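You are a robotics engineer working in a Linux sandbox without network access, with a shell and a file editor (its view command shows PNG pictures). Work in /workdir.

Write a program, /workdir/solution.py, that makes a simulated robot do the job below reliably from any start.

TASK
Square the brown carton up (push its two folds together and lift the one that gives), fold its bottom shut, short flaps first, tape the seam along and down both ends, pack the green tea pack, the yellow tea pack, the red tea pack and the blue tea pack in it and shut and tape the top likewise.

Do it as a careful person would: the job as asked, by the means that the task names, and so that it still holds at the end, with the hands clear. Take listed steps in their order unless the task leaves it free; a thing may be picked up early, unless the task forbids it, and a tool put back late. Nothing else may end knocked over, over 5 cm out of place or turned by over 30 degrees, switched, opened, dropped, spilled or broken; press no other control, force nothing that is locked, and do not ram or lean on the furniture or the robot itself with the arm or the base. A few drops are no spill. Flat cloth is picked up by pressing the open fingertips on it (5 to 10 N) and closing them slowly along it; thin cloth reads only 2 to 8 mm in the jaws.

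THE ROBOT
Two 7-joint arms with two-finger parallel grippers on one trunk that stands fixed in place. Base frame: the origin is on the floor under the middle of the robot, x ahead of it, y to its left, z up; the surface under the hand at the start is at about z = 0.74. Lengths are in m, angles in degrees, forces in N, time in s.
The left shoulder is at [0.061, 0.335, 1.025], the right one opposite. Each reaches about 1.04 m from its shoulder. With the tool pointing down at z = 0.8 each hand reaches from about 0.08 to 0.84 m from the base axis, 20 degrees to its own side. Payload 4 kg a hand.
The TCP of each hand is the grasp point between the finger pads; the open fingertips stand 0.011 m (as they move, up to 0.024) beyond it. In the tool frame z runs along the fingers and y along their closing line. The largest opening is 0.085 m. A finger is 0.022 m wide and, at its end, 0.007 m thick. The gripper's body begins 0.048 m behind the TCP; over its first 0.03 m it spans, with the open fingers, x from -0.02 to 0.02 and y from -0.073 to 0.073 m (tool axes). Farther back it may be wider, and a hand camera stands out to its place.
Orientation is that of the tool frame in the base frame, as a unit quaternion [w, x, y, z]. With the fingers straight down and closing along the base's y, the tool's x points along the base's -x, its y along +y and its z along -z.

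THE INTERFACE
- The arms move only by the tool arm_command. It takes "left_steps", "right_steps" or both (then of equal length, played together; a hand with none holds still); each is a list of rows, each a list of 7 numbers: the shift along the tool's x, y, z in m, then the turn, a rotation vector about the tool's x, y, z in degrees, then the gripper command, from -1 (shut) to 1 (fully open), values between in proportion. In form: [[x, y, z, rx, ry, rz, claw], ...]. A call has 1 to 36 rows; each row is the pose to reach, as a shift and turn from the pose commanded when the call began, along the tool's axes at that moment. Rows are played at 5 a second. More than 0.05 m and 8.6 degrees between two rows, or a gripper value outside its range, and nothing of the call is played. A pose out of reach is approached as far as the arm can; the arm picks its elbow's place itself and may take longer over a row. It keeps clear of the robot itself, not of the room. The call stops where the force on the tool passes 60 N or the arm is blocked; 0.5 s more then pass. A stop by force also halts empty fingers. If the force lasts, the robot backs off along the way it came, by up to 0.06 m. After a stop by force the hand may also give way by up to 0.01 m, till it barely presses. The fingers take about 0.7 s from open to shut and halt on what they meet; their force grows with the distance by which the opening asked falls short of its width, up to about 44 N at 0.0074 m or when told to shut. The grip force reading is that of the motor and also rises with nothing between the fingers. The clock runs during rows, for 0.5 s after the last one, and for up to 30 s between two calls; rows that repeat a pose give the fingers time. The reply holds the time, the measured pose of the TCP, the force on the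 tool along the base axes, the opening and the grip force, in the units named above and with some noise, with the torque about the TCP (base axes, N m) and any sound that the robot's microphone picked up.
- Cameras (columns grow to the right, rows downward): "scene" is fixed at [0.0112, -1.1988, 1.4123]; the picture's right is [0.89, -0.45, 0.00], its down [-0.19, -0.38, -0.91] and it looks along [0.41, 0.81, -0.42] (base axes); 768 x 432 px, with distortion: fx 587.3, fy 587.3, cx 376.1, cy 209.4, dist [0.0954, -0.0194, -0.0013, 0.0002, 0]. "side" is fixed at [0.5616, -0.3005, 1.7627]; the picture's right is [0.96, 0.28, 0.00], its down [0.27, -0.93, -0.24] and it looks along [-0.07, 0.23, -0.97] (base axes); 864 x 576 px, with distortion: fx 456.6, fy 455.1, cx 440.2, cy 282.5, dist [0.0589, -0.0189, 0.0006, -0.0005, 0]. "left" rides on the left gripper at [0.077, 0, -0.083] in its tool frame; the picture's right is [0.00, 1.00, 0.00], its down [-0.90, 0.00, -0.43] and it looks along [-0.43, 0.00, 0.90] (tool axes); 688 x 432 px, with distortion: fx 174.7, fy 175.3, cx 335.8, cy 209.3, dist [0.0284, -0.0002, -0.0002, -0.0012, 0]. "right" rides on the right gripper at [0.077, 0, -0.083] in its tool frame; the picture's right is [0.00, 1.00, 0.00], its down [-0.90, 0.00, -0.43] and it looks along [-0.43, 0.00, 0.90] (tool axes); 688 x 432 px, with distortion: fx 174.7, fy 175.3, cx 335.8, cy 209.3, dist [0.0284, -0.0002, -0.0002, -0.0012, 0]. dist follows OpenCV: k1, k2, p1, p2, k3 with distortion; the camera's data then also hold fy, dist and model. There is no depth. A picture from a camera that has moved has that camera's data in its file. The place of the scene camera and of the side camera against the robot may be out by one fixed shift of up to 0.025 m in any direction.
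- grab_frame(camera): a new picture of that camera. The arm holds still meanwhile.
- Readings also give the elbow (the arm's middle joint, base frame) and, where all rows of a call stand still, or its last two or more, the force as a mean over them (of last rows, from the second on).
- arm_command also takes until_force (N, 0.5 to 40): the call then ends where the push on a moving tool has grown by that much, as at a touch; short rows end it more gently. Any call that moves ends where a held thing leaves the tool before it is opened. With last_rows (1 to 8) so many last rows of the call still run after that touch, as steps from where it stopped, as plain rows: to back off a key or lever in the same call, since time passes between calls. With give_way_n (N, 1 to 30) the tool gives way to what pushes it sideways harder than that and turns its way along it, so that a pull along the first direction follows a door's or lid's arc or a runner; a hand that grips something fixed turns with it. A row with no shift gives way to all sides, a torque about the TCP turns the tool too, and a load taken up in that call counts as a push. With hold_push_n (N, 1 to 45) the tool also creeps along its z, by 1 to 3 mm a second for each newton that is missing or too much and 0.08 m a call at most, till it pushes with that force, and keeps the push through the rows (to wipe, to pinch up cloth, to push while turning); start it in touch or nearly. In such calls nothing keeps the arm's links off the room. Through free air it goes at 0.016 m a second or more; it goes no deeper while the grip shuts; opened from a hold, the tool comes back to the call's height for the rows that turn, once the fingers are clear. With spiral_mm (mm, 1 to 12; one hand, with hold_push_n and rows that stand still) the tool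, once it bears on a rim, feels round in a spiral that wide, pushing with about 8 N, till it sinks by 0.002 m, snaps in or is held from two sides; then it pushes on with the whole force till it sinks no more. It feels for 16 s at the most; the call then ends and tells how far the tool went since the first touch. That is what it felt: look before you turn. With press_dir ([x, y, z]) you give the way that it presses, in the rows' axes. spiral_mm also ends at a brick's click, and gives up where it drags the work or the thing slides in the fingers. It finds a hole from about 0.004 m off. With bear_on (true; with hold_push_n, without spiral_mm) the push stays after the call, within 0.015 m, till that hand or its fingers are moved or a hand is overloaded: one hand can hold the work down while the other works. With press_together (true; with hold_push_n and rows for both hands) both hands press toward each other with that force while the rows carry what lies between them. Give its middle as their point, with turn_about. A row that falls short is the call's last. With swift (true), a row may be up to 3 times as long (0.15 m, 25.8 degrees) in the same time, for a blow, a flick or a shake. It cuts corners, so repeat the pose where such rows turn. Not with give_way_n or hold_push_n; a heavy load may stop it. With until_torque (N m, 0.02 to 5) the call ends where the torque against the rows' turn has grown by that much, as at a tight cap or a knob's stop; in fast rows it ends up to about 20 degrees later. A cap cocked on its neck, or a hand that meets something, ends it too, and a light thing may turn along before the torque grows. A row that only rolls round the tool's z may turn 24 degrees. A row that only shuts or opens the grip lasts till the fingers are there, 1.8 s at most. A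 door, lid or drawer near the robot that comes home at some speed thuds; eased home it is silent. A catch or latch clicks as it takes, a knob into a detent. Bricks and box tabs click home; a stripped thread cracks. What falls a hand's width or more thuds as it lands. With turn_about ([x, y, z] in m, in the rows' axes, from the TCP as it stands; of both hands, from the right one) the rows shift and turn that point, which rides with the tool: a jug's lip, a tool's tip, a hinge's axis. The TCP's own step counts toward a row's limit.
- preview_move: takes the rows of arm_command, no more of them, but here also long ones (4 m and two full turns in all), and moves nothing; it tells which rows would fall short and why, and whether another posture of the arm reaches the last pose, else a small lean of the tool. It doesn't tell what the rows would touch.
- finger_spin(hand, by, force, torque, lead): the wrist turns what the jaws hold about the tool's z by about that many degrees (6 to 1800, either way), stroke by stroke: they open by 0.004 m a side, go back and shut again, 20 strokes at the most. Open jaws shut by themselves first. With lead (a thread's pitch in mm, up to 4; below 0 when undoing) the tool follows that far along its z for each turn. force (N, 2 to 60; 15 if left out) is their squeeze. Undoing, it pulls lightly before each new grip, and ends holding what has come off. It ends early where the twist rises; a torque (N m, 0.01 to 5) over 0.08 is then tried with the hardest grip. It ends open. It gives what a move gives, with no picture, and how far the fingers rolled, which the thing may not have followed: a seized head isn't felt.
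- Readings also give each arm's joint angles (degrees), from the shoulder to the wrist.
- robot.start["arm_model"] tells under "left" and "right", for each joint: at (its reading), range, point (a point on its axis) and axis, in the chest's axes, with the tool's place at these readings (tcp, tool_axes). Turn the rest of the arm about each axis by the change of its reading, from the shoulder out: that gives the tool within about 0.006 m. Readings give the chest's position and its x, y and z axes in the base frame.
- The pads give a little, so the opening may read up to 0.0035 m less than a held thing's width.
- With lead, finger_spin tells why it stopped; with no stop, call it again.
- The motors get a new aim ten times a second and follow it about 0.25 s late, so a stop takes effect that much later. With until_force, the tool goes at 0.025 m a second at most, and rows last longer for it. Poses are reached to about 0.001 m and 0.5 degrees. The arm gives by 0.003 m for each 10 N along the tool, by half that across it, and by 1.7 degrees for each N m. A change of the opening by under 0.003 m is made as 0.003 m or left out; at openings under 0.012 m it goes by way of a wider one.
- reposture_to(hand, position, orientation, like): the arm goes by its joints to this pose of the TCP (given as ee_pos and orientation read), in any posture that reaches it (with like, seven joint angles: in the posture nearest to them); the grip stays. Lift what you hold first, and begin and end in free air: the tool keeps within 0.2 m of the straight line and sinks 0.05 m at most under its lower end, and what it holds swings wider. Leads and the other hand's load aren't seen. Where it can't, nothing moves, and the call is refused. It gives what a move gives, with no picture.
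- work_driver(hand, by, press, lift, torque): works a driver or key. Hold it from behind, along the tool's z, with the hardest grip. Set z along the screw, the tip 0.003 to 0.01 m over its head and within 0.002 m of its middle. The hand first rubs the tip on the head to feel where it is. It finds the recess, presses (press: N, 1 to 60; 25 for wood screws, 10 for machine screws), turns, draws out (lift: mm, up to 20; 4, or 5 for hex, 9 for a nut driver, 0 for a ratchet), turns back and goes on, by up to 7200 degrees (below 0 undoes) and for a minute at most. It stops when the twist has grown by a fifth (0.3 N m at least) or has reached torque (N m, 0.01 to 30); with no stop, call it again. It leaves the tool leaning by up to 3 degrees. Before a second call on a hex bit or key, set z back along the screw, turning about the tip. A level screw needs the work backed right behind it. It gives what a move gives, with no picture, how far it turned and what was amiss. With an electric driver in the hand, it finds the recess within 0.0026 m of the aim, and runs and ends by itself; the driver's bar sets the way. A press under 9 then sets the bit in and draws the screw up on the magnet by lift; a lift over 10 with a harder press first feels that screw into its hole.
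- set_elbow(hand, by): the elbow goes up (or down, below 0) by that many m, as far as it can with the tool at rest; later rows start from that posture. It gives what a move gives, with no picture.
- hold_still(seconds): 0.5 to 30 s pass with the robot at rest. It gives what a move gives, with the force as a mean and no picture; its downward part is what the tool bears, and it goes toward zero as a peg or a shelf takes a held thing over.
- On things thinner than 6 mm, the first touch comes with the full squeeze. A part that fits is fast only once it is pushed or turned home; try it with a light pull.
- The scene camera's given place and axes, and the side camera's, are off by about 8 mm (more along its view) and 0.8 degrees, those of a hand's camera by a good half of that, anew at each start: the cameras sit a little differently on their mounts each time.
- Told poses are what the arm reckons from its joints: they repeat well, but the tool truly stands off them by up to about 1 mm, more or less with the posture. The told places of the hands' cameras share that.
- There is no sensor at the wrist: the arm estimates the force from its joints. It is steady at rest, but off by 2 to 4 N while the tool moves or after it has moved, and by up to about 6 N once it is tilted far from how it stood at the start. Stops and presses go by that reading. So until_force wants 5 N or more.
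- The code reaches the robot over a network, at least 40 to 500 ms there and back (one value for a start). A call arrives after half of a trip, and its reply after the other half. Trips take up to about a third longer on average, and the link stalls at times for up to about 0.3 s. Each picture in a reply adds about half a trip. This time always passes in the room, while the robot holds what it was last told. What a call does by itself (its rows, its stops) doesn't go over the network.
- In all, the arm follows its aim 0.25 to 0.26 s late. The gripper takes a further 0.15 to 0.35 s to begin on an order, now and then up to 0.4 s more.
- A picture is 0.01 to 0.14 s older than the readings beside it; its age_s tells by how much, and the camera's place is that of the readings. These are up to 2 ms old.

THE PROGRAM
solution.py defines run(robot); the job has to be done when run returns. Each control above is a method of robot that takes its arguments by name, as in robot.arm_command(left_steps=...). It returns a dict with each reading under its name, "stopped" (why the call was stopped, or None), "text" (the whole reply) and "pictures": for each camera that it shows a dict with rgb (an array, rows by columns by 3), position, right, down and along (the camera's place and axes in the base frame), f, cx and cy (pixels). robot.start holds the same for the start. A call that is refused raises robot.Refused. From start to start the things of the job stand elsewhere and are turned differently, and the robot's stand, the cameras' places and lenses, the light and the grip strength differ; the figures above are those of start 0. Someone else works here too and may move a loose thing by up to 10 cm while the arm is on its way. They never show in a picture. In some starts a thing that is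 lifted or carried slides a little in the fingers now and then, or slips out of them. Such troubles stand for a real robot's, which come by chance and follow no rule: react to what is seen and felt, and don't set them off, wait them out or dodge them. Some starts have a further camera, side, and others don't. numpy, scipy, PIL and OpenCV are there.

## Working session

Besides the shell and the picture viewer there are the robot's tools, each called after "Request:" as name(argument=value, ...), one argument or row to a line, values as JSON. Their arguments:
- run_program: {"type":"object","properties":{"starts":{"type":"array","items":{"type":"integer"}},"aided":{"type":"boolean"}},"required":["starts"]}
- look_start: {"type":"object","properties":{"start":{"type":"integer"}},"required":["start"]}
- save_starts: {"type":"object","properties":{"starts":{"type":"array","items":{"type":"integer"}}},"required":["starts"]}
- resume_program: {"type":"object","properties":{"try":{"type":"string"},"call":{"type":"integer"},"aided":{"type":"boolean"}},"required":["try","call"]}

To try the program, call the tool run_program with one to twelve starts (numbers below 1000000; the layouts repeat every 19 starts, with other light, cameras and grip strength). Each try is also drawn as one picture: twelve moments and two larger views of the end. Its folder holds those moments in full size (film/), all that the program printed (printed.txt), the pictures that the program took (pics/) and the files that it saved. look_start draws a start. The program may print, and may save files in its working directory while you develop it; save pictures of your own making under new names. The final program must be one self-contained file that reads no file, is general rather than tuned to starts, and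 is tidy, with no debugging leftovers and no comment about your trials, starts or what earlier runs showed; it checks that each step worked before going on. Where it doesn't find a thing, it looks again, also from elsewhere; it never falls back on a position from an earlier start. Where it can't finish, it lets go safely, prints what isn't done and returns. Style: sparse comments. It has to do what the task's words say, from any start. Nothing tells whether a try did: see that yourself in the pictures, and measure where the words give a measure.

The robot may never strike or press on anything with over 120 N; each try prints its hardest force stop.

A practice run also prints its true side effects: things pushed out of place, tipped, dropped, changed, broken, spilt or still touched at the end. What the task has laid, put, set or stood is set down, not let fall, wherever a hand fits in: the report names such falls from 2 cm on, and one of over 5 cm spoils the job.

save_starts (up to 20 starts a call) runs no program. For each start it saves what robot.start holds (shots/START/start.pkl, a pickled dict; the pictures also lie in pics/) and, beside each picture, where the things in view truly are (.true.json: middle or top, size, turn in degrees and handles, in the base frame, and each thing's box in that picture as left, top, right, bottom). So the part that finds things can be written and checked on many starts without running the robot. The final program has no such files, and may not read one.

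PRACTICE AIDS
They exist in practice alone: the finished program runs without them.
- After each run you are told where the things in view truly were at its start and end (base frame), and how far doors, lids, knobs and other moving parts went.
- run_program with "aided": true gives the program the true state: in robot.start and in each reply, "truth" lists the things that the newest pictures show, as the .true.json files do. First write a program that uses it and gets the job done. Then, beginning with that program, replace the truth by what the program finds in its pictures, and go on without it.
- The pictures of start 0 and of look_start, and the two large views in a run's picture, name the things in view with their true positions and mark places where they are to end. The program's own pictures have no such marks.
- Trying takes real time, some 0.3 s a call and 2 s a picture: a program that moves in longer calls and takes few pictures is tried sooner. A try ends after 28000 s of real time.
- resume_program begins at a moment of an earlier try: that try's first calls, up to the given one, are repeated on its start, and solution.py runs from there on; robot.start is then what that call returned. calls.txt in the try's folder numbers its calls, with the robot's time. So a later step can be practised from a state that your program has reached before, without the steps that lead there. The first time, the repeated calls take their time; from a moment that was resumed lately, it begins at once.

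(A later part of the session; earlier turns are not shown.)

```bash
cd /workdir && cat src/base.py src/kin.py src/arms.py src/box.py
```

```text
import collections
import contextlib
import dataclasses
import functools
import itertools
import math
import re

import cv2
import numpy as np
from scipy import ndimage, optimize
from scipy.spatial.transform import Rotation as Rot

L, R = "left", "right"
X, Y, Z = np.eye(3)
SIDES = ((L, -1), (R, 1))
TABLE, OPEN = 0.74, 0.085


class Trouble(Exception):
    """A step did not go as planned."""


def vec(*a):
    return np.array(a, float)


def sind(deg):
    return math.sin(math.radians(deg))


def cosd(deg):
    return math.cos(math.radians(deg))


def wrap(deg, period=360):
    return (deg + period / 2) % period - period / 2


def bearing(v):
    return math.degrees(math.atan2(v[1], v[0]))


def unit(v):
    return np.asarray(v, float) / np.linalg.norm(v)


def turn(axis, deg):
    return Rot.from_rotvec(unit(axis) * math.radians(deg)).as_matrix()


def pose(p=(0, 0, 0), rot=None):
    T = np.eye(4)
    T[:3, 3] = p
    if rot is not None:
        T[:3, :3] = rot
    return T


def level(x, y, z, yaw):
    return pose((x, y, z), turn(Z, yaw))


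def inv(T):
    return pose(-T[:3, :3].T @ T[:3, 3], T[:3, :3].T)


def carry(T, pts):
    return np.asarray(pts, float) @ T[:3, :3].T + T[:3, 3]


def shifted(T, d):
    return pose(T[:3, 3] + d, T[:3, :3])


def about(point, axis, deg):
    rot = turn(axis, deg)
    return pose(np.asarray(point, float) - rot @ np.asarray(point, float), rot)


def aim(z, x):
    """Tool axes with the fingers along z and the camera on the side of x."""
    z = unit(z)
    x = unit(np.asarray(x, float) - z * np.dot(x, z))
    return np.column_stack([x, np.cross(z, x), z])


def tool_at(point, rot, local):
    """The pose with these axes that puts its own point `local` on `point`."""
    return pose(np.asarray(point, float) - rot @ np.asarray(local, float), rot)


def rotvec(rot):
    return Rot.from_matrix(rot).as_rotvec()


def apart(A, B):
    return (np.linalg.norm(A[:3, 3] - B[:3, 3]),
            math.degrees(np.linalg.norm(rotvec(A[:3, :3].T @ B[:3, :3]))))


def off(A, B):
    """How far two poses lie apart, with a degree counted as 2 mm."""
    return np.dot(apart(A, B), (1, 0.002))


def blend(A, B, t):
    rot = A[:3, :3] @ Rot.from_rotvec(t * rotvec(A[:3, :3].T @ B[:3, :3])).as_matrix()
    return pose(A[:3, 3] * (1 - t) + B[:3, 3] * t, rot)


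def tip(gap):
    """How far the fingertips stand beyond the TCP."""
    return float(np.interp(gap, (0, 0.02, 0.05, 0.075, OPEN), (0.024, 0.0238, 0.0205, 0.0144, 0.011)))


def hand_balls(T, gap):
    """The hand as balls, its camera first: rows of x, y, z and radius."""
    fingers = [(0, s * y, z, r) for s in (1, -1) for y, z, r in (
        (gap / 2 + 0.003, tip(gap) - 0.008, 0.014), (gap / 2 + 0.008, tip(gap) - 0.03, 0.018),
        (gap / 4 + 0.031, -0.042, 0.023), (0.03, -0.062, 0.025))]
    body = [(0, 0, -0.08, 0.035)] + [(0, 0, z, 0.045) for z in np.arange(-0.12, -0.32, -0.045)]
    balls = np.array([(0.083, 0, -0.095, 0.022)] + fingers + body)
    return np.column_stack([carry(T, balls[:, :3]), balls[:, 3]])


def skew(a):
    return np.array([[0, -a[2], a[1]], [a[2], 0, -a[0]], [-a[1], a[0], 0]])


class Chain:
    """Kinematics of one arm, from the model that the robot gives."""

    def __init__(self, model, chest):
        self.zero = np.radians(model["at"])
        self.low, self.high = np.radians(np.array(model["range"])).T
        self.points = carry(chest, model["point"])
        self.axes = np.array([unit(chest[:3, :3] @ a) for a in model["axis"]])
        self.k = np.array([skew(a) for a in self.axes])
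        self.kk = self.k @ self.k
        axes = Rot.from_matrix(np.array(model["tool_axes"]).T).as_matrix()
        self.tool = chest @ pose(model["tcp"], axes)

    def forward(self, q):
        d = q - self.zero
        steps = np.eye(3) + np.sin(d)[:, None, None] * self.k + (1 - np.cos(d))[:, None, None] * self.kk
        rot, off = np.eye(3), np.zeros(3)
        points, axes = np.empty((7, 3)), np.empty((7, 3))
        for i in range(7):
            points[i], axes[i] = rot @ self.points[i] + off, rot @ self.axes[i]
            rot = rot @ steps[i]
            off = points[i] - rot @ self.points[i]
        return pose(off, rot) @ self.tool, points, axes

    def balls(self, q, gap=OPEN, tool=None):
        T, points, _ = self.forward(q)
        links = np.vstack([np.linspace(points[i], points[i + 2], 7) for i in (1, 3)])
        return np.vstack([hand_balls(T if tool is None else tool, gap)[1:], np.column_stack([links, [0.055] * 14])])

    def solve(self, T, q, rounds=30, free=False):
        """Joints near q that reach T, and how far they miss it."""
        q = np.array(q, float)
        for _ in range(rounds):
            at, points, axes = self.forward(q)
            err = np.r_[T[:3, 3] - at[:3, 3], 0.3 * rotvec(T[:3, :3] @ at[:3, :3].T)]
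            miss = np.linalg.norm(err)
            if miss < 2e-4:
                break
            J = np.vstack([np.cross(axes, at[:3, 3] - points).T, 0.3 * axes.T])
            dq = J.T @ np.linalg.solve(J @ J.T + 4e-4 * np.eye(6), err)
            q = q + dq * min(1, 0.4 / (np.abs(dq).max() + 1e-9))
            if not free:
                q = np.clip(q, self.low, self.high)
        return q, miss

    def margin(self, q):
        """Degrees left to the nearest joint stop; an elbow that is low, near the trunk or swung inward counts alike."""
        _, shoulder, _, elbow, _, wrist, _ = self.forward(q)[1]
        a, b = elbow - shoulder, wrist - shoulder
        inward = (a[0] * b[1] - a[1] * b[0]) / math.hypot(*b[:2]) * np.sign(shoulder[1])
        return min(math.degrees(min((q - self.low).min(), (self.high - q).min())), 100 * (0.22 - inward),
                   200 * (np.linalg.norm(elbow[:2]) - 0.13), 200 * (elbow[2] - TABLE - 0.2))

    def follow(self, path, q):
        """The joints at the end of a path and the least margin on it, below zero if it falls short."""
        least = 180.0
        for T in path:
            q, miss = self.solve(T, q, 8)
            least = min(least, self.margin(q) if miss < 1e-3 else -1000 * miss)
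        return q, least

    def eased(self, T):
        """T with the hand leant toward the shoulder as far as an easy reach needs."""
        shoulder = self.points[1]
        upper, fore = (np.linalg.norm(self.points[i + 2] - self.points[i]) for i in (1, 3))
        for _ in range(10):
            out = T[:3, 3] - 0.31 * T[:3, 2] - shoulder
            far = np.linalg.norm(out)
            bend = math.degrees(math.acos(np.clip((far ** 2 + fore ** 2 - upper ** 2) / (2 * far * fore), -1, 1)))
            if far < 0.7 and unit(turn(np.cross(Z, out), bend) @ out) @ T[:3, 2] > cosd(103):
                break
            T = pose(T[:3, 3], turn(np.cross(T[:3, 2], T[:3, 3] - shoulder), 5) @ T[:3, :3])
        return T

    def postures(self, T, q):
        """Joint sets that reach T, with the elbow swung round and the wrist both ways."""
        found = []
        out = math.atan2(*(T[:3, 3] - 0.31 * T[:3, 2] - self.points[1])[1::-1]) * self.axes[0][2]
        for seed in (q, [out, 0.6, 0, 1.5, 0, 1, 0], [out, 0.6, 0, 1.5, 1.5, 1, 1.5], [out, 0.6, 0, 1.5, -1.5, 1, -1.5]):
            first, miss = self.solve(T, seed, 40, free=True)
            if miss < 1e-3 and first[3] > 0:
                break
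        else:
            return []
        for sense in (1, -1):
            now, way = first, None
            for _ in range(14):
                now, miss = self.solve(T, now, 4, free=True)
                at, points, axes = self.forward(now)
                if way is not None or sense > 0:
                    upright = now if now[1] > 0 else now * (1, -1, 1, 1, 1, 1, 1) + vec(1, 0, 1, 0, 0, 0, 0) * math.pi
                    for c in (upright, upright * (1, 1, 1, 1, 1, -1, 1) + vec(0, 0, 0, 0, 1, 0, 1) * math.pi):
                        c = (c + math.pi) % (2 * math.pi) - math.pi
                        if miss < 1e-3 and self.margin(c) > 0:
                            found.append(c)
                null = np.linalg.svd(np.vstack([np.cross(axes, at[:3, 3] - points).T, axes.T]))[2][-1]
                way = null * (sense if way is None else np.sign(null @ way))
                now = now + 0.35 * way
        return found


def swing(A, B, extra=0):
    """Poses from A to B; the roll about the fingers takes that many more full turns."""
    tip = np.cross(A[:3, 2], B[:3, 2])
    lean = math.atan2(np.linalg.norm(tip), A[:3, 2] @ B[:3, 2])
    tip = tip / (np.linalg.norm(tip) + 1e-12) * lean
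    rest = (Rot.from_rotvec(tip).as_matrix() @ A[:3, :3]).T @ B[:3, :3]
    roll = math.degrees(math.atan2(rest[1, 0], rest[0, 0])) + 360 * extra
    n = max(1, math.ceil(math.hypot(roll, math.degrees(lean)) / 8.4), math.ceil(apart(A, B)[0] / 0.048))
    return [pose(A[:3, 3] * (1 - t) + B[:3, 3] * t,
                 Rot.from_rotvec(tip * t).as_matrix() @ A[:3, :3] @ turn(Z, roll * t))
            for t in np.arange(1, n + 1) / n]


def stepped(way, shift=0.05, angle=12):
    """The poses of a way after its first, with more put between them."""
    out = []
    for A, B in zip(way, way[1:]):
        d, a = apart(A, B)
        n = max(1, math.ceil(d / shift), math.ceil(a / angle))
        out += [blend(A, B, (k + 1) / n) for k in range(n)]
    return out


def raised(T, z):
    return shifted(T, max(0, z - T[2, 3]) * Z)


def worth(margin):
    return min(margin, 12 + 0.1 * margin)


class Arms:
    """Moves the hands along poses that are given in the base frame."""

    def __init__(self, robot):
        self.robot, self.last = robot, robot.start
        chest = pose(self.last["chest position"], np.array(self.last["chest axes"]).T)
        self.chain = {h: Chain(self.last["arm_model"][h], chest) for h in (L, R)}
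        self.aim = {h: self.at(h) for h in (L, R)}
        self.opening = {L: OPEN, R: OPEN}

    def at(self, h):
        w, x, y, z = self.last[h + "_orientation"]
        return pose(self.last[h + "_ee_pos"], Rot.from_quat([x, y, z, w]).as_matrix())

    def force(self, h):
        return vec(*self.last[h + "_wrist_force"])

    def gap(self, h):
        return self.last[h + "_finger_gap"]

    def joints(self, h):
        return np.radians(self.last[h + "_joint angles"])

    def balls(self, h):
        return self.chain[h].balls(self.joints(h), self.gap(h), self.at(h))

    def above(self, h, T, z):
        return self.chain[h].eased(raised(T, z))

    def wait(self, seconds):
        self.last = self.robot.hold_still(seconds=seconds)

    def row(self, h, T):
        step = inv(self.aim[h]) @ T
        claw = np.clip(2 * self.opening[h] / OPEN - 1, -1, 1)
        return [float(v) for v in (*step[:3, 3], *np.degrees(rotvec(step[:3, :3])), claw)]

    def move(self, ways, speed=0.2, spin=40, slack=0.01, **options):
        """Takes the hands together through their poses; true if it ended early at a touch."""
        ways = {h: [self.aim[h]] + (w if isinstance(w, list) else [w]) for h, w in ways.items()}
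        rows = []
        for i in range(min(len(w) for w in ways.values()) - 1):
            far = np.max([apart(w[i], w[i + 1]) for w in ways.values()], 0)
            n = max(1, math.ceil(5 * max(far[0] / speed, far[1] / spin) - 1e-6))
            rows += [{h: blend(w[i], w[i + 1], (k + 1) / n) for h, w in ways.items()} for k in range(n)]
        while rows:
            part = rows[:36]
            steps = {h + "_steps": [self.row(h, r[h]) for r in part] for h in part[0]}
            self.last = self.robot.arm_command(**steps, **options)
            why, text = self.last["stopped"] or "", self.last["text"]
            wanted = self.aim | part[-1]
            self.aim = {h: self.at(h) if why or h + " hand out of reach" in text else T for h, T in wanted.items()}
            if "as was asked" in why:
                return True
            if "left the tool" in why:
                # Also told when a push merely ends, so the grip is checked by the steps themselves.
                rest = rows[int(re.search(r"\d+", why).group()) - 1:] or rows[-1:]
                ways = {h: [r.get(h, T) for r in rest] for h, T in wanted.items()}
                return self.move(ways, speed, spin, slack, **options)
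            if why or max(off(self.aim[h], T) for h, T in part[-1].items()) > slack:
                raise Trouble(why or "a pose was out of reach")
            rows = rows[36:]
        return False

    def grip(self, gaps):
        self.opening.update(gaps)
        self.move({h: self.aim[h] for h in gaps})

    def posture(self, h, way):
        """A posture that follows the way, not needlessly far from the present one, and its margin."""
        chain, path, now = self.chain[h], way[:1] + stepped(way), self.joints(h)
        best = -1e9, -1e9, now
        for q in chain.postures(way[0], now):
            cost = np.abs(q - now).max() + 5 * (q[5] * now[5] < -0.8)
            if worth(chain.margin(q)) - cost > best[0]:
                margin = chain.follow(path, q)[1]
                best = max(best, (worth(margin) - cost, margin, q), key=lambda b: b[0])
        return best[1:]

    def reposture(self, h, T, q, splits=2):
        """Goes by the joints; where that is refused, by way of a posture half way there."""
        x, y, z, w = Rot.from_matrix(T[:3, :3]).as_quat()
        try:
            self.last = self.robot.reposture_to(hand=h, position=T[:3, 3].tolist(), orientation=[w, x, y, z],
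                                                like=np.degrees(q).tolist())
        except self.robot.Refused:
            if not splits:
                raise Trouble(f"the {h} arm found no way to its next posture") from None
            half = (self.joints(h) + q) / 2
            while self.chain[h].forward(half)[0][2, 3] < TABLE + 0.4 and half[1] > -0.5:
                half[1] -= 0.1
            self.reposture(h, self.chain[h].forward(half)[0], half, splits - 1)
            return self.reposture(h, T, q, splits - 1)
        self.aim[h] = T
        if self.last["stopped"]:
            self.aim = {h: self.at(h) for h in self.aim}
            raise Trouble(self.last["stopped"])

    def lead_in(self, h, way):
        """The best path to the start of the way in the present posture, and the margin over both."""
        paths = [swing(self.aim[h], way[0], extra) for extra in (0, 1, -1)]
        return max(((p, self.chain[h].follow(p + stepped(way), self.joints(h))[1]) for p in paths), key=lambda f: f[1])

    def begin(self, ways, gaps=None, afresh=False):
        """Brings each hand to the start of its way, in a posture that can follow all of it."""
        def aside(h, T):
            return self.above(h, shifted(T, -0.1 * dict(SIDES)[h] * (len(ways) - 1) * Y), TABLE + 0.35)

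        changes = {}
        for h, way in ways.items():
            margin = 0 if afresh else self.lead_in(h, way)[1]
            if margin < 7:
                better, q = self.posture(h, [aside(h, way[0])] + way)
                if better > margin + 2:
                    changes[h] = aside(h, way[0]), q
        if changes:
            self.move({h: aside(h, self.aim[h]) for h in ways}, slack=0.1)
        for h, change in changes.items():
            self.reposture(h, *change)
        paths = {h: self.lead_in(h, way)[0] for h, way in ways.items()}
        n = max(len(p) for p in paths.values())
        self.opening.update(gaps or {})
        try:
            self.move({h: p + p[-1:] * (n - len(p)) for h, p in paths.items()}, 0.249, 42.9)
        except Trouble:
            if afresh or self.last["stopped"]:
                raise
            self.begin(ways, afresh=True)


LONG, WIDE, CARD = 0.2, 0.14, 0.0035
HALF = (vec(LONG, WIDE) + CARD) / 2
HINGE, FLAP, SLOT = (0.047, 0.0505), 0.072, 0.0055
LID = HINGE[1] + CARD / 2
PACK = (0.07, 0.052, 0.08)
RESTS = (PACK, (PACK[0], PACK[2], PACK[1]), (PACK[1], PACK[2], PACK[0]))
COLOURS = ("green", "yellow", "red", "blue")
ROLLER = 0.012
UNFOLDED, FOLDED, SHUT = (0, 0, 0, 0), (86, 86, 36, 42), (90, 90, 90, 90)


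@dataclasses.dataclass
class Box:
    """The carton. Its x runs along the long walls, its z toward the end that is worked on.

    `flaps` and `taped` tell of that end; `sealed` tells that the other end is finished.
    """

    x: float
    y: float
    yaw: float
    wall: float = 2
    flaps: tuple = UNFOLDED
    lying: bool = True
    sealed: bool = False
    taped: bool = False

    def but(self, **changes):
        return dataclasses.replace(self, **changes)

    def sheared(self, wall):
        """With another angle between the walls; one that lies on the table stays in its place."""
        shift = WIDE / 2 * (cosd(wall) - cosd(self.wall)) * self.lying
        return self.but(x=self.x + shift * cosd(self.yaw), y=self.y + shift * sind(self.yaw), wall=wall)

    def near(self, place, far, angle):
        return math.hypot(self.x - place["x"], self.y - place["y"]) < far and abs(wrap(self.yaw - place["yaw"])) < angle

    def middle(self):
        if self.lying:
            height = CARD + WIDE / 2 * sind(self.wall)
        else:
            height = LID if self.sealed else HINGE[1] + FLAP - 0.001
        return level(self.x, self.y, TABLE + height, self.yaw)

    def frame(self):
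        return self.middle() @ pose(rot=turn(X, 90 * self.lying))


@dataclasses.dataclass
class Pack:
    """A tea pack, with its sizes along its own level axes and upward."""

    x: float
    y: float
    yaw: float
    size: tuple = PACK
    floor: float = TABLE

    def middle(self):
        return level(self.x, self.y, self.floor + self.size[2] / 2, self.yaw)


def flap_frame(i, angle):
    """On the hinge of flap i (-x, +x, -y, +y): z runs up the flap, x out of its outer face."""
    return level(0, 0, 0, (180, 0, -90, 90)[i]) @ pose((HALF[i // 2], 0, HINGE[i // 2]), turn(Y, -angle))
```

```bash
cd /workdir && cat src/cam.py src/shapes.py src/fit.py src/eyes.py src/room.py src/see.py
```

```text
class View:
    """One picture, freed of its distortion, with its camera."""

    BINS = 12

    def __init__(self, pic, hand, arms=np.zeros((0, 4))):
        self.K = np.array([[pic["f"], 0, pic["cx"]], [0, pic.get("fy", pic["f"]), pic["cy"]], [0, 0, 1]])
        rgb = np.asarray(pic["rgb"], np.uint8)
        self.size = np.array(rgb.shape[1::-1])
        maps = cv2.initUndistortRectifyMap(self.K, vec(*pic.get("dist", [0] * 5)), None, self.K, self.size, cv2.CV_32F)
        self.rgb = cv2.remap(rgb, *maps, cv2.INTER_CUBIC, borderMode=cv2.BORDER_REPLICATE)
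        self.valid = cv2.remap(np.ones(rgb.shape[:2], np.float32), *maps, cv2.INTER_LINEAR)
        axes = np.column_stack([pic["right"], pic["down"], pic["along"]])
        self.T = pose(pic["position"], Rot.from_matrix(axes).as_matrix())
        self.hand, self.arms, self.maps = hand, arms, {}

    def matrix(self):
        return self.K @ inv(self.T)[:3]

    def pixels(self, pts):
        q = carry(self.matrix(), pts)
        return np.where(q[..., 2:] > 0.01, q[..., :2] / np.maximum(q[..., 2:], 0.01), -99)

    def sample(self, pts, image=None):
        return pick(self.rgb if image is None else image, *np.moveaxis(self.pixels(pts), -1, 0))

    def shows(self, pts):
        """Which points are in the picture and not behind an arm."""
        rays, balls = pts - self.T[:3, 3], self.arms[:, :3] - self.T[:3, 3]
        far = np.linalg.norm(rays, axis=-1, keepdims=True)
        along = (rays / far) @ balls.T
        hidden = (along > 0) & (along < far) & ((balls ** 2).sum(1) - along ** 2 < self.arms[:, 3] ** 2)
        return (self.sample(pts, self.valid) > 0.99) & ~hidden.any(-1)

    def edges(self, slack):
        """How much each pixel looks like an edge, for each direction, stacked into one tall picture."""
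        if slack not in self.maps:
            if slack:
                self.maps[slack] = cv2.dilate(self.edges(0), cv2.getStructuringElement(cv2.MORPH_ELLIPSE, (2 * slack + 1,) * 2))
                return self.maps[slack]
            light = np.log(cv2.GaussianBlur(self.rgb.astype(np.float32), (0, 0), 0.6) + 14)
            tint = cv2.GaussianBlur(light - light.mean(2, keepdims=True), (0, 0), 0.7)
            layers = np.dstack([light.mean(2), 1.5 * tint])
            gx, gy = (cv2.Scharr(layers, -1, i, 1 - i) / 32 for i in (1, 0))
            xx, xy, yy = (gx * gx).sum(2), (gx * gy).sum(2), (gy * gy).sum(2)
            power = xx + yy + 1e-9
            peak = np.sqrt(power / (0.5 * power + 0.5 * cv2.dilate(power, np.ones((5, 5))) + 0.02 ** 2)) ** 3
            planes = []
            for a in np.arange(self.BINS) * 180 / self.BINS:
                share = (xx * sind(a) ** 2 - xy * sind(2 * a) + yy * cosd(a) ** 2) / power
                planes.append(peak * np.maximum(1 - 4 * (1 - share), 0))
            self.maps[0] = np.vstack(planes)
        return self.maps[slack]

    def hue(self, name):
        """How well each pixel has that colour."""
        if name not in self.maps:
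            h, s, v = cv2.split(cv2.cvtColor(cv2.GaussianBlur(self.rgb.astype(np.float32), (0, 0), 0.8) + 2, cv2.COLOR_RGB2HSV))
            middle, spread, pale = HUES[name]
            self.maps[name] = (np.clip(3 - 2 * np.abs(wrap(h - middle)) / spread, 0, 1)
                               * np.clip((s - pale) / 0.1, 0, 1) * np.clip((v - 10) / 10, 0, 1))
        return self.maps[name]


def pick(image, u, v):
    u2, v2 = (np.atleast_2d(np.asarray(a, np.float32)) for a in (u, v))
    if not u2.size:
        return np.zeros(np.shape(u) + image.shape[2:])
    return cv2.remap(image, u2, v2, cv2.INTER_LINEAR).reshape(np.shape(u) + image.shape[2:])


# Middle and spread of the hue, and the least saturation.
HUES = {"green": (115, 45, 0.28), "yellow": (47, 11, 0.58), "red": (4, 13, 0.42), "blue": (222, 25, 0.2),
        "brown": (32, 16, 0.15)}


class Prism:
    """A convex solid about its middle, with points along its edges and on its faces."""

    def __init__(self, outline, height, hue):
        n = len(outline)
        low, high = (np.column_stack([outline, np.full(n, z * height / 2)]) for z in (-1, 1))
        normals = np.array([unit(np.cross(low[i] - low[i - 1], Z)) for i in range(n)] + [-Z, Z])
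        self.planes = np.column_stack([normals, -(normals * np.vstack([low, low[0], high[0]])).sum(1)])
        rows = []
        for i in range(n):
            for a, b, faces, rounded in ((low[i - 1], low[i], (i, n), 0), (high[i - 1], high[i], (i, n + 1), 0),
                                         (low[i], high[i], (i, (i + 1) % n), n > 8)):
                count = round(np.linalg.norm(b - a) / 0.0075)
                rows += [(*(a + (b - a) * (k + 0.5) / count), *unit(b - a), *faces, rounded) for k in range(count)]
        if hue:
            for face, ring in enumerate([np.array([low[i - 1], low[i], high[i], high[i - 1]]) for i in range(n)] + [low, high]):
                if np.linalg.norm(np.diff(ring, axis=0), axis=1).min() > 0.005:
                    spots = np.vstack([ring, (ring + np.roll(ring, 1, 0)) / 2])[::1 + 2 * (n > 8)]
                    rows += [(*(0.3 * ring.mean(0) + 0.7 * p), 0, 0, 0, face, face, 0) for p in spots]
        rows = np.array(rows)
        self.points, self.ways, self.faces, self.rounded = rows[:, :3], rows[:, 3:6], rows[:, 6:8].astype(int), rows[:, 8] > 0
        self.corners, self.hue = np.vstack([low, high]), hue

    def facing(self, eye):
        front = (self.planes @ np.append(eye, 1) > 0)[self.faces]
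        return front.any(1) & ~(front.all(1) & self.rounded)

    def hides(self, eye, pts):
        start = pts @ self.planes[:, :3].T + self.planes[:, 3] - 0.0002
        rate = (eye - pts) @ self.planes[:, :3].T + 1e-12
        t = -start / rate
        return np.where(rate < 0, t, 0).max(1) < np.where(rate > 0, t, 1).min(1)


@functools.cache
def block(x, y, z, hue=None):
    return Prism(np.array([(-x, -y), (x, -y), (x, y), (-x, y)]) / 2, z, hue)


@functools.cache
def drum(radius, height, hue=None):
    return Prism([(radius * cosd(a), radius * sind(a)) for a in range(0, 360, 15 if radius > 0.02 else 30)], height, hue)


def box_solids(box):
    solids, F = [], box.frame()
    along, out = vec(cosd(box.wall), sind(box.wall), 0), vec(sind(box.wall), -cosd(box.wall), 0)
    for i, angle in enumerate(box.flaps):
        k, s = i // 2, (-1, 1)[i % 2]
        middle = s * (WIDE * along + CARD * Y if k else LONG * X + CARD * out) / 2
        W = F @ level(*middle, bearing(s * (Y if k else out)))
        solids.append((block(CARD, (WIDE, LONG)[k], 2 * HINGE[k], "brown"), W))
        for end, a in ((W, angle), (W @ pose(rot=np.diag((1, -1, -1))), 90 * box.sealed)):
            solids.append((block(CARD, (WIDE, LONG)[k] - SLOT, FLAP, "brown"),
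                           end @ pose(HINGE[k] * Z, turn(Y, -a)) @ pose(FLAP / 2 * Z)))
    return solids


def gun_solids(T):
    return [(shape, T @ pose(p)) for shape, p in (
        (block(0.128, 0.02, 0.028, "red"), (-0.229, 0.031, 0)),
        (drum(0.054, 0.047), (-0.105, 0.0595, 0)),
        (drum(0.0375, 0.049, "red"), (-0.105, 0.0595, 0)),
        (drum(ROLLER, 0.051), (0, 0, 0)))]


def pack_solids(colour, pack):
    return [(block(*pack.size, colour), pack.middle())]


def clearance(balls, solids):
    return min((((carry(inv(T), balls[:, :3]) @ shape.planes[:, :3].T + shape.planes[:, 3]).max(1) - balls[:, 3]).min()
                for shape, T in solids), default=1)


def seen(view, solids, others=()):
    """Of each solid, which of its points the view shows."""
    eye = view.T[:3, 3]
    shown = np.concatenate([shape.facing(carry(inv(T), eye)) for shape, T in solids])
    pts = np.vstack([carry(T, shape.points) for shape, T in solids])
    shown[shown] = view.shows(pts[shown])
    owner = np.repeat(np.arange(len(solids)), [len(shape.points) for shape, _ in solids])
    for i, (shape, T) in enumerate((*solids, *others)):
        k = shown & (owner != i)
        shown[k] = ~shape.hides(carry(inv(T), eye), carry(inv(T), pts[k]))
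    return shown


class Match:
    """What some views show of a set of solids, ready to score many moves of it at once."""

    def __init__(self, views, solids, others=(), most=4000):
        pts = np.vstack([carry(T, shape.points) for shape, T in solids])
        pts = np.column_stack([pts, np.ones(len(pts))]).astype(np.float32)
        ways = np.vstack([shape.ways @ T[:3, :3].T for shape, T in solids]).astype(np.float32)
        hues = np.concatenate([np.where(shape.ways.any(1), "", shape.hue or "") for shape, _ in solids])
        shown = np.array([seen(view, solids, others) for view in views])
        self.count = int((shown & (hues == "")).sum())
        shown &= np.random.default_rng(0).random(shown.shape) * shown.sum() < most
        self.lines = [(view, pts[k].T, ways[k].T) for view, k in zip(views, shown & (hues == "")) if k.any()]
        self.faces = [(view, pts[k].T, hue) for hue in set(hues) - {""}
                      for view, k in zip(views, shown & (hues == hue)) if k.any()]

    def edges(self, moves, slack):
        found = [np.zeros((len(moves), 5))]
        for view, pts, ways in self.lines:
            M = (view.matrix() @ moves).astype(np.float32)
            q, d = M @ pts, M[:, :, :3] @ ways
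            u, v = q[:, 0] / q[:, 2], q[:, 1] / q[:, 2]
            slope = np.arctan2(d[:, 1] - v * d[:, 2], d[:, 0] - u * d[:, 2])
            plane = np.rint(slope * (View.BINS / math.pi)).astype(np.int32) % View.BINS
            found.append(pick(view.edges(slack), u, v + plane * view.size[1]) * (v > 0) * (v < view.size[1] - 1))
        return np.hstack(found).mean(1)

    def colour(self, moves):
        found = [np.zeros((len(moves), 1))]
        for view, pts, hue in self.faces:
            q = (view.matrix() @ moves).astype(np.float32) @ pts
            found.append(pick(view.hue(hue), q[:, 0] / q[:, 2], q[:, 1] / q[:, 2]))
        return np.hstack(found).mean(1)

    def score(self, moves=np.eye(4)[None], slack=0):
        parts = np.array_split(moves, len(moves) // 500 + 1)
        return np.concatenate([self.edges(m, slack) * (0.3 + 0.7 * self.colour(m)) for m in parts])


def moves_about(F, steps):
    """Moves in the base frame, from rows of shifts and rotation vectors in the frame F."""
    moves = np.tile(np.eye(4), (len(steps), 1, 1))
    moves[:, :3, :3], moves[:, :3, 3] = Rot.from_rotvec(steps[:, 3:], degrees=True).as_matrix(), steps[:, :3]
    return F @ moves @ inv(F)


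def lattice(reach, step):
    counts = np.ceil(np.asarray(reach) / step - 1e-6)
    axes = [np.arange(-n, n + 1) * s for n, s in zip(counts, step)]
    return np.stack(np.meshgrid(*axes, indexing="ij"), -1).reshape(-1, len(axes))


def moved(M, solids):
    return [(shape, M @ T) for shape, T in solids]


def search(views, solids, F, reach, others=(), tries=4):
    """The move, within `reach` along and about the axes of F, that fits the solids best, and its score."""
    radius = max(np.linalg.norm(carry(inv(F) @ T, shape.corners), axis=1).max() for shape, T in solids)
    size = np.clip(0.022 * min(math.dist(v.T[:3, 3], F[:3, 3]) for v in views), 0.003, 0.008)
    step = np.repeat((size, math.degrees(size / (0.8 * radius))), 3)
    grid, around = lattice(reach, step), lattice(step * (vec(*reach) > 0), step)

    def climb(match, at, stages):
        for slack, scale in stages:
            near = at + scale * around
            scores = match.score(moves_about(F, near), slack)
            at = near[scores.argmax()]
        return scores.max(), at

    scores = Match(views, solids, others, 300).score(moves_about(F, grid), 3)
    match, peaks = Match(views, solids, others, 900), []
    for _ in range(tries):
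        at = grid[scores.argmax()]
        scores[(np.abs(grid - at) < 1.5 * step).all(1)] = 0
        peaks.append(climb(match, at, ((2, 0.6), (1, 0.4), (1, 0.3), (0, 0.2), (0, 0.2))))
    first = moves_about(F, max(peaks, key=lambda p: p[0])[1][None])[0]
    F = first @ F
    score, at = climb(Match(views, moved(first, solids), others), np.zeros(6), [(0, s) for s in (0.2, 0.1, 0.1, 0.05, 0.03)])
    return moves_about(F, at[None])[0] @ first, score


def table_grid(step, height=0.0):
    xs, ys = np.meshgrid(np.arange(0.05, 1.0, step), np.arange(-1.0, 0.5, step), indexing="ij")
    return np.dstack([xs, ys, np.full(xs.shape, TABLE + height)])


def features(view, step=0.0015):
    """Rays, in the camera's frame, to marks that are found in the view as seen from straight above."""
    grid = table_grid(step)
    grey = np.uint8(255 * (cv2.cvtColor(view.sample(grid), cv2.COLOR_RGB2GRAY) / 255) ** 0.7)
    usable = (view.sample(grid, view.valid) > 0.99) & (np.linalg.norm(grid - view.T[:3, 3], axis=2) < 0.9)
    mask = cv2.erode(np.uint8(usable), np.ones((15, 15), np.uint8))
    marks, codes = cv2.SIFT_create(2500, contrastThreshold=0.008).detectAndCompute(grey, mask)
    return [unit(carry(inv(view.T), grid[0, 0] + step * vec(m.pt[1] - 0.25, m.pt[0] - 0.25, 0))) for m in marks], codes


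class Eyes:
    """The two hand cameras."""

    def __init__(self, robot, arms):
        self.robot, self.arms = robot, arms
        self.mount = {L: np.eye(4), R: np.eye(4)}

    def look(self, *hands):
        self.arms.wait(0.5)
        arms = np.vstack([self.arms.balls(h) for h in (L, R)])
        views = [View(self.robot.grab_frame(camera=h)["pictures"][h], h, arms) for h in hands or (L, R)]
        for view in views:
            view.T = view.T @ self.mount[view.hand]
        return views

    def calibrate(self, views):
        """Finds how the cameras sit on their mounts, by making the rays to like marks meet."""
        found = [(i, *features(view)) for i, view in enumerate(views)]
        pairs = [(i, j, a[m.queryIdx], b[m.trainIdx])
                 for (i, a, p), (j, b, q) in itertools.combinations([f for f in found if len(f[1]) > 2], 2)
                 for m, second in cv2.BFMatcher().knnMatch(p, q, k=2) if m.distance < 0.75 * second.distance]
        if len(pairs) < 100:
            return
        first, second, rays_a, rays_b = map(np.array, zip(*pairs))

        def mounts(p):
            return dict(zip((L, R), moves_about(np.eye(4), p.reshape(2, 6) * np.repeat((0.004, 0.4), 3))))

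        def misses(p):
            mount = mounts(p)
            T = np.array([view.T @ mount[view.hand] for view in views])
            a, b = (np.einsum("nij,nj->ni", T[k, :3, :3], rays) for k, rays in ((first, rays_a), (second, rays_b)))
            base, n = T[second, :3, 3] - T[first, :3, 3], np.cross(a, b)
            sine = np.linalg.norm(n, axis=1) + 1e-9
            s, t = ((np.cross(base, ray) * n).sum(1) / sine ** 2 for ray in (b, a))
            return views[0].K[0, 0] * (base * n).sum(1) / sine / np.hypot(s, t), (np.minimum(s, t) > 0.15) & (sine > 0.1)

        p = np.zeros(12)
        for limit in (6, 1.5, 0.7):
            miss, sound = misses(p)
            keep = sound & (np.abs(miss) < limit)
            p = optimize.least_squares(lambda x, k: np.r_[misses(x)[0][k], 0.2 * x], p, args=(keep,),
                                       loss="cauchy", f_scale=limit / 4).x
        change = mounts(p)
        self.mount = {h: self.mount[h] @ change[h] for h in change}
        for view in views:
            view.T = view.T @ change[view.hand]


def votes(views, hue, grid):
    """For each point, the share of the views showing it in which it has that colour."""
    shown = np.array([view.shows(grid) for view in views])
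    return (shown * [view.sample(grid, view.hue(hue)) for view in views]).sum(0) / (shown.sum(0) + 0.5)


def spots(views, hue, height, count):
    """The likeliest places on the table for a thing whose top has that colour and height."""
    grid = table_grid(0.008)
    share = ndimage.gaussian_filter(votes(views, hue, grid + height * Z) ** 2, 2)
    share -= ndimage.gaussian_filter(share, 6)
    peaks = (share == ndimage.maximum_filter(share, 11)) & (share > 0.01)
    return grid[peaks][np.argsort(-share[peaks])[:count]]


class Room:
    """Where there is room to work: behind the table's front edge and to the right of the packs."""

    def __init__(self, views, packs, shoulder):
        grid = table_grid(0.005)
        wood = votes(views, "brown", grid).astype(np.float32)
        xs, slopes, ys = np.meshgrid(np.arange(0.08, 0.55, 0.003), np.arange(-0.4, 0.4, 0.01), np.arange(-0.7, 0.1, 0.01))
        rows, columns = ((v.reshape(-1, v.shape[2]) - v0) / 0.005 for v, v0 in zip((xs + slopes * (ys + 0.3), ys), grid[0, 0]))
        best = (pick(wood, columns, rows + 1.5) - pick(wood, columns, rows - 1.5)).mean(1).argmax()
        self.front, self.slope = xs[..., 0].flat[best], slopes[..., 0].flat[best]
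        self.packs, self.shoulder = min(pack.y for pack in packs) - 0.04, shoulder

    def edge(self, y):
        return self.front + self.slope * (y + 0.3)

    def back(self):
        """The leaflet that leans away behind the work, and all that may stand beside it."""
        foot = level(self.front + 0.4, -0.3, TABLE, -math.degrees(self.slope))
        return [(block(0.1, 1.0, 0.3), foot @ pose(rot=turn(Y, 26)) @ pose((0.05, 0, 0.15)))]

    def flat_place(self):
        y = self.packs - 0.22
        return dict(x=max(0.41, self.edge(y) + 0.14), y=y, yaw=-95)

    def work_place(self):
        y = self.packs - 0.25
        return dict(x=max(0.43, self.edge(y) + 0.12), y=y, yaw=-98)

    def tape_place(self):
        """Here the seam points at the right shoulder, so that one pull lays the whole strip."""
        y = min(self.packs - 0.15, -0.2)
        x = max(0.39, self.edge(y) + 0.135)
        out = vec(x, y) - self.shoulder[:2]
        return dict(x=x, y=y, yaw=bearing(out) + np.interp(np.linalg.norm(out), (0.33, 0.52), (9, -10)) - 180)


GUN_MIDDLE = pose((-0.165, 0.04, 0))
GUN_RESTS = [pose((0, 0, 0.029))]


def best_of(found):
    return max(found, key=lambda f: f[1], default=(None, 0))


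def placed(thing, M):
    x, y, _ = carry(M, (thing.x, thing.y, 0))
    return dataclasses.replace(thing, x=x, y=y, yaw=thing.yaw + bearing(M[:, 0]))


def fit_box(views, box, reach=0.025, spin=10, others=()):
    M, score = search(views, box_solids(box), box.middle(), (reach, reach, 0, 0, 0, spin), others)
    return placed(box, M), score


def sweep_box(views, box, reach, spin, others=()):
    """Looks for the carton far and wide."""
    tiles = lattice(vec(*reach) - 0.05, (0.1, 0.1))
    return best_of(fit_box(views, box.but(x=box.x + x, y=box.y + y), 0.05, spin, others) for x, y in tiles)


def fit_flap(views, box, i, others):
    def evidence(variant):
        solids = box_solids(variant)
        match = Match(views, [solids.pop(3 * i + 1)], [*solids, *others])
        return (match.score()[0] - 0.15) * math.sqrt(match.count) - 0.01 * abs(variant.flaps[i] - box.flaps[i])
    return max((box.but(flaps=(*box.flaps[:i], a, *box.flaps[i + 1:])) for a in range(-6, 91, 3)), key=evidence)


def fit_shape(views, box, others=()):
    """Refines the angles of the walls and of the flaps that are free."""
    if not box.sealed and not box.taped:
        for step in (3, 1):
            box = max((box.sheared(max(2, box.wall + step * k)) for k in range(-2, 3)),
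                      key=lambda b: Match(views, box_solids(b), others).score(slack=step // 3)[0])
    if not box.lying and not box.taped:
        for i in (2, 3, 0, 1):
            if i > 1 or max(box.flaps[2:]) < 20:
                box = fit_flap(views, box, i, others)
    return fit_box(views, box, 0.005, 2, others)


def tape_shown(views, box):
    """Whether the seam's middle is more orange than the card beside it, all along and down both ends."""
    F, solids, end = box.frame(), box_solids(box), HALF[0] + CARD / 2 + 0.001

    def warmth(view, x, z, ys):
        pts = carry(F, [(x, s * y, z) for y in ys for s in (1, -1)])
        shown = view.shows(pts)
        for shape, T in solids:
            shown &= ~shape.hides(carry(inv(T), view.T[:3, 3]), carry(inv(T), pts))
        if shown.mean() < 0.5:
            return math.nan
        red, _, blue = np.median(view.sample(pts[shown]), 0) + 3.0
        return math.log(red / blue)

    track = [(x, LID + 0.001) for x in np.linspace(-0.092, 0.092, 10)]
    track += [(s * end, z) for s in (1, -1) for z in (0.008, 0.024, 0.04)]
    return [any(warmth(view, x, z, np.linspace(0.002, 0.014, 4)) - warmth(view, x, z, np.linspace(0.036, 0.058, 6)) > 0.18
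                for view in views) for x, z in track]


def fit_pack(views, colour, pack, reach=0.02, spin=45, others=()):
    M, score = search(views, pack_solids(colour, pack), pack.middle(), (reach, reach, 0, 0, 0, spin), others)
    return placed(pack, M), score


def sweep_pack(views, colour, sizes=(PACK,), others=()):
    return best_of(fit_pack(views, colour, Pack(x, y, yaw, size), 0.03, others=others)
                   for size in sizes for x, y, _ in spots(views, colour, size[2], 5) for yaw in (0, 90))


def fit_gun(views, T, reach=0.02, spin=10, others=()):
    M, score = search(views, gun_solids(T), pose((T @ GUN_MIDDLE)[:3, 3]), (reach, reach, 0, 0, 0, spin), others)
    return M @ T, score


def sweep_gun(views, rests, others=()):
    return best_of(fit_gun(views, level(*spot, yaw) @ rest @ inv(GUN_MIDDLE), 0.08, 45, others)
                   for spot in spots(views, "red", 0.045, 4) for yaw in (0, 90, 180, 270) for rest in rests)
```

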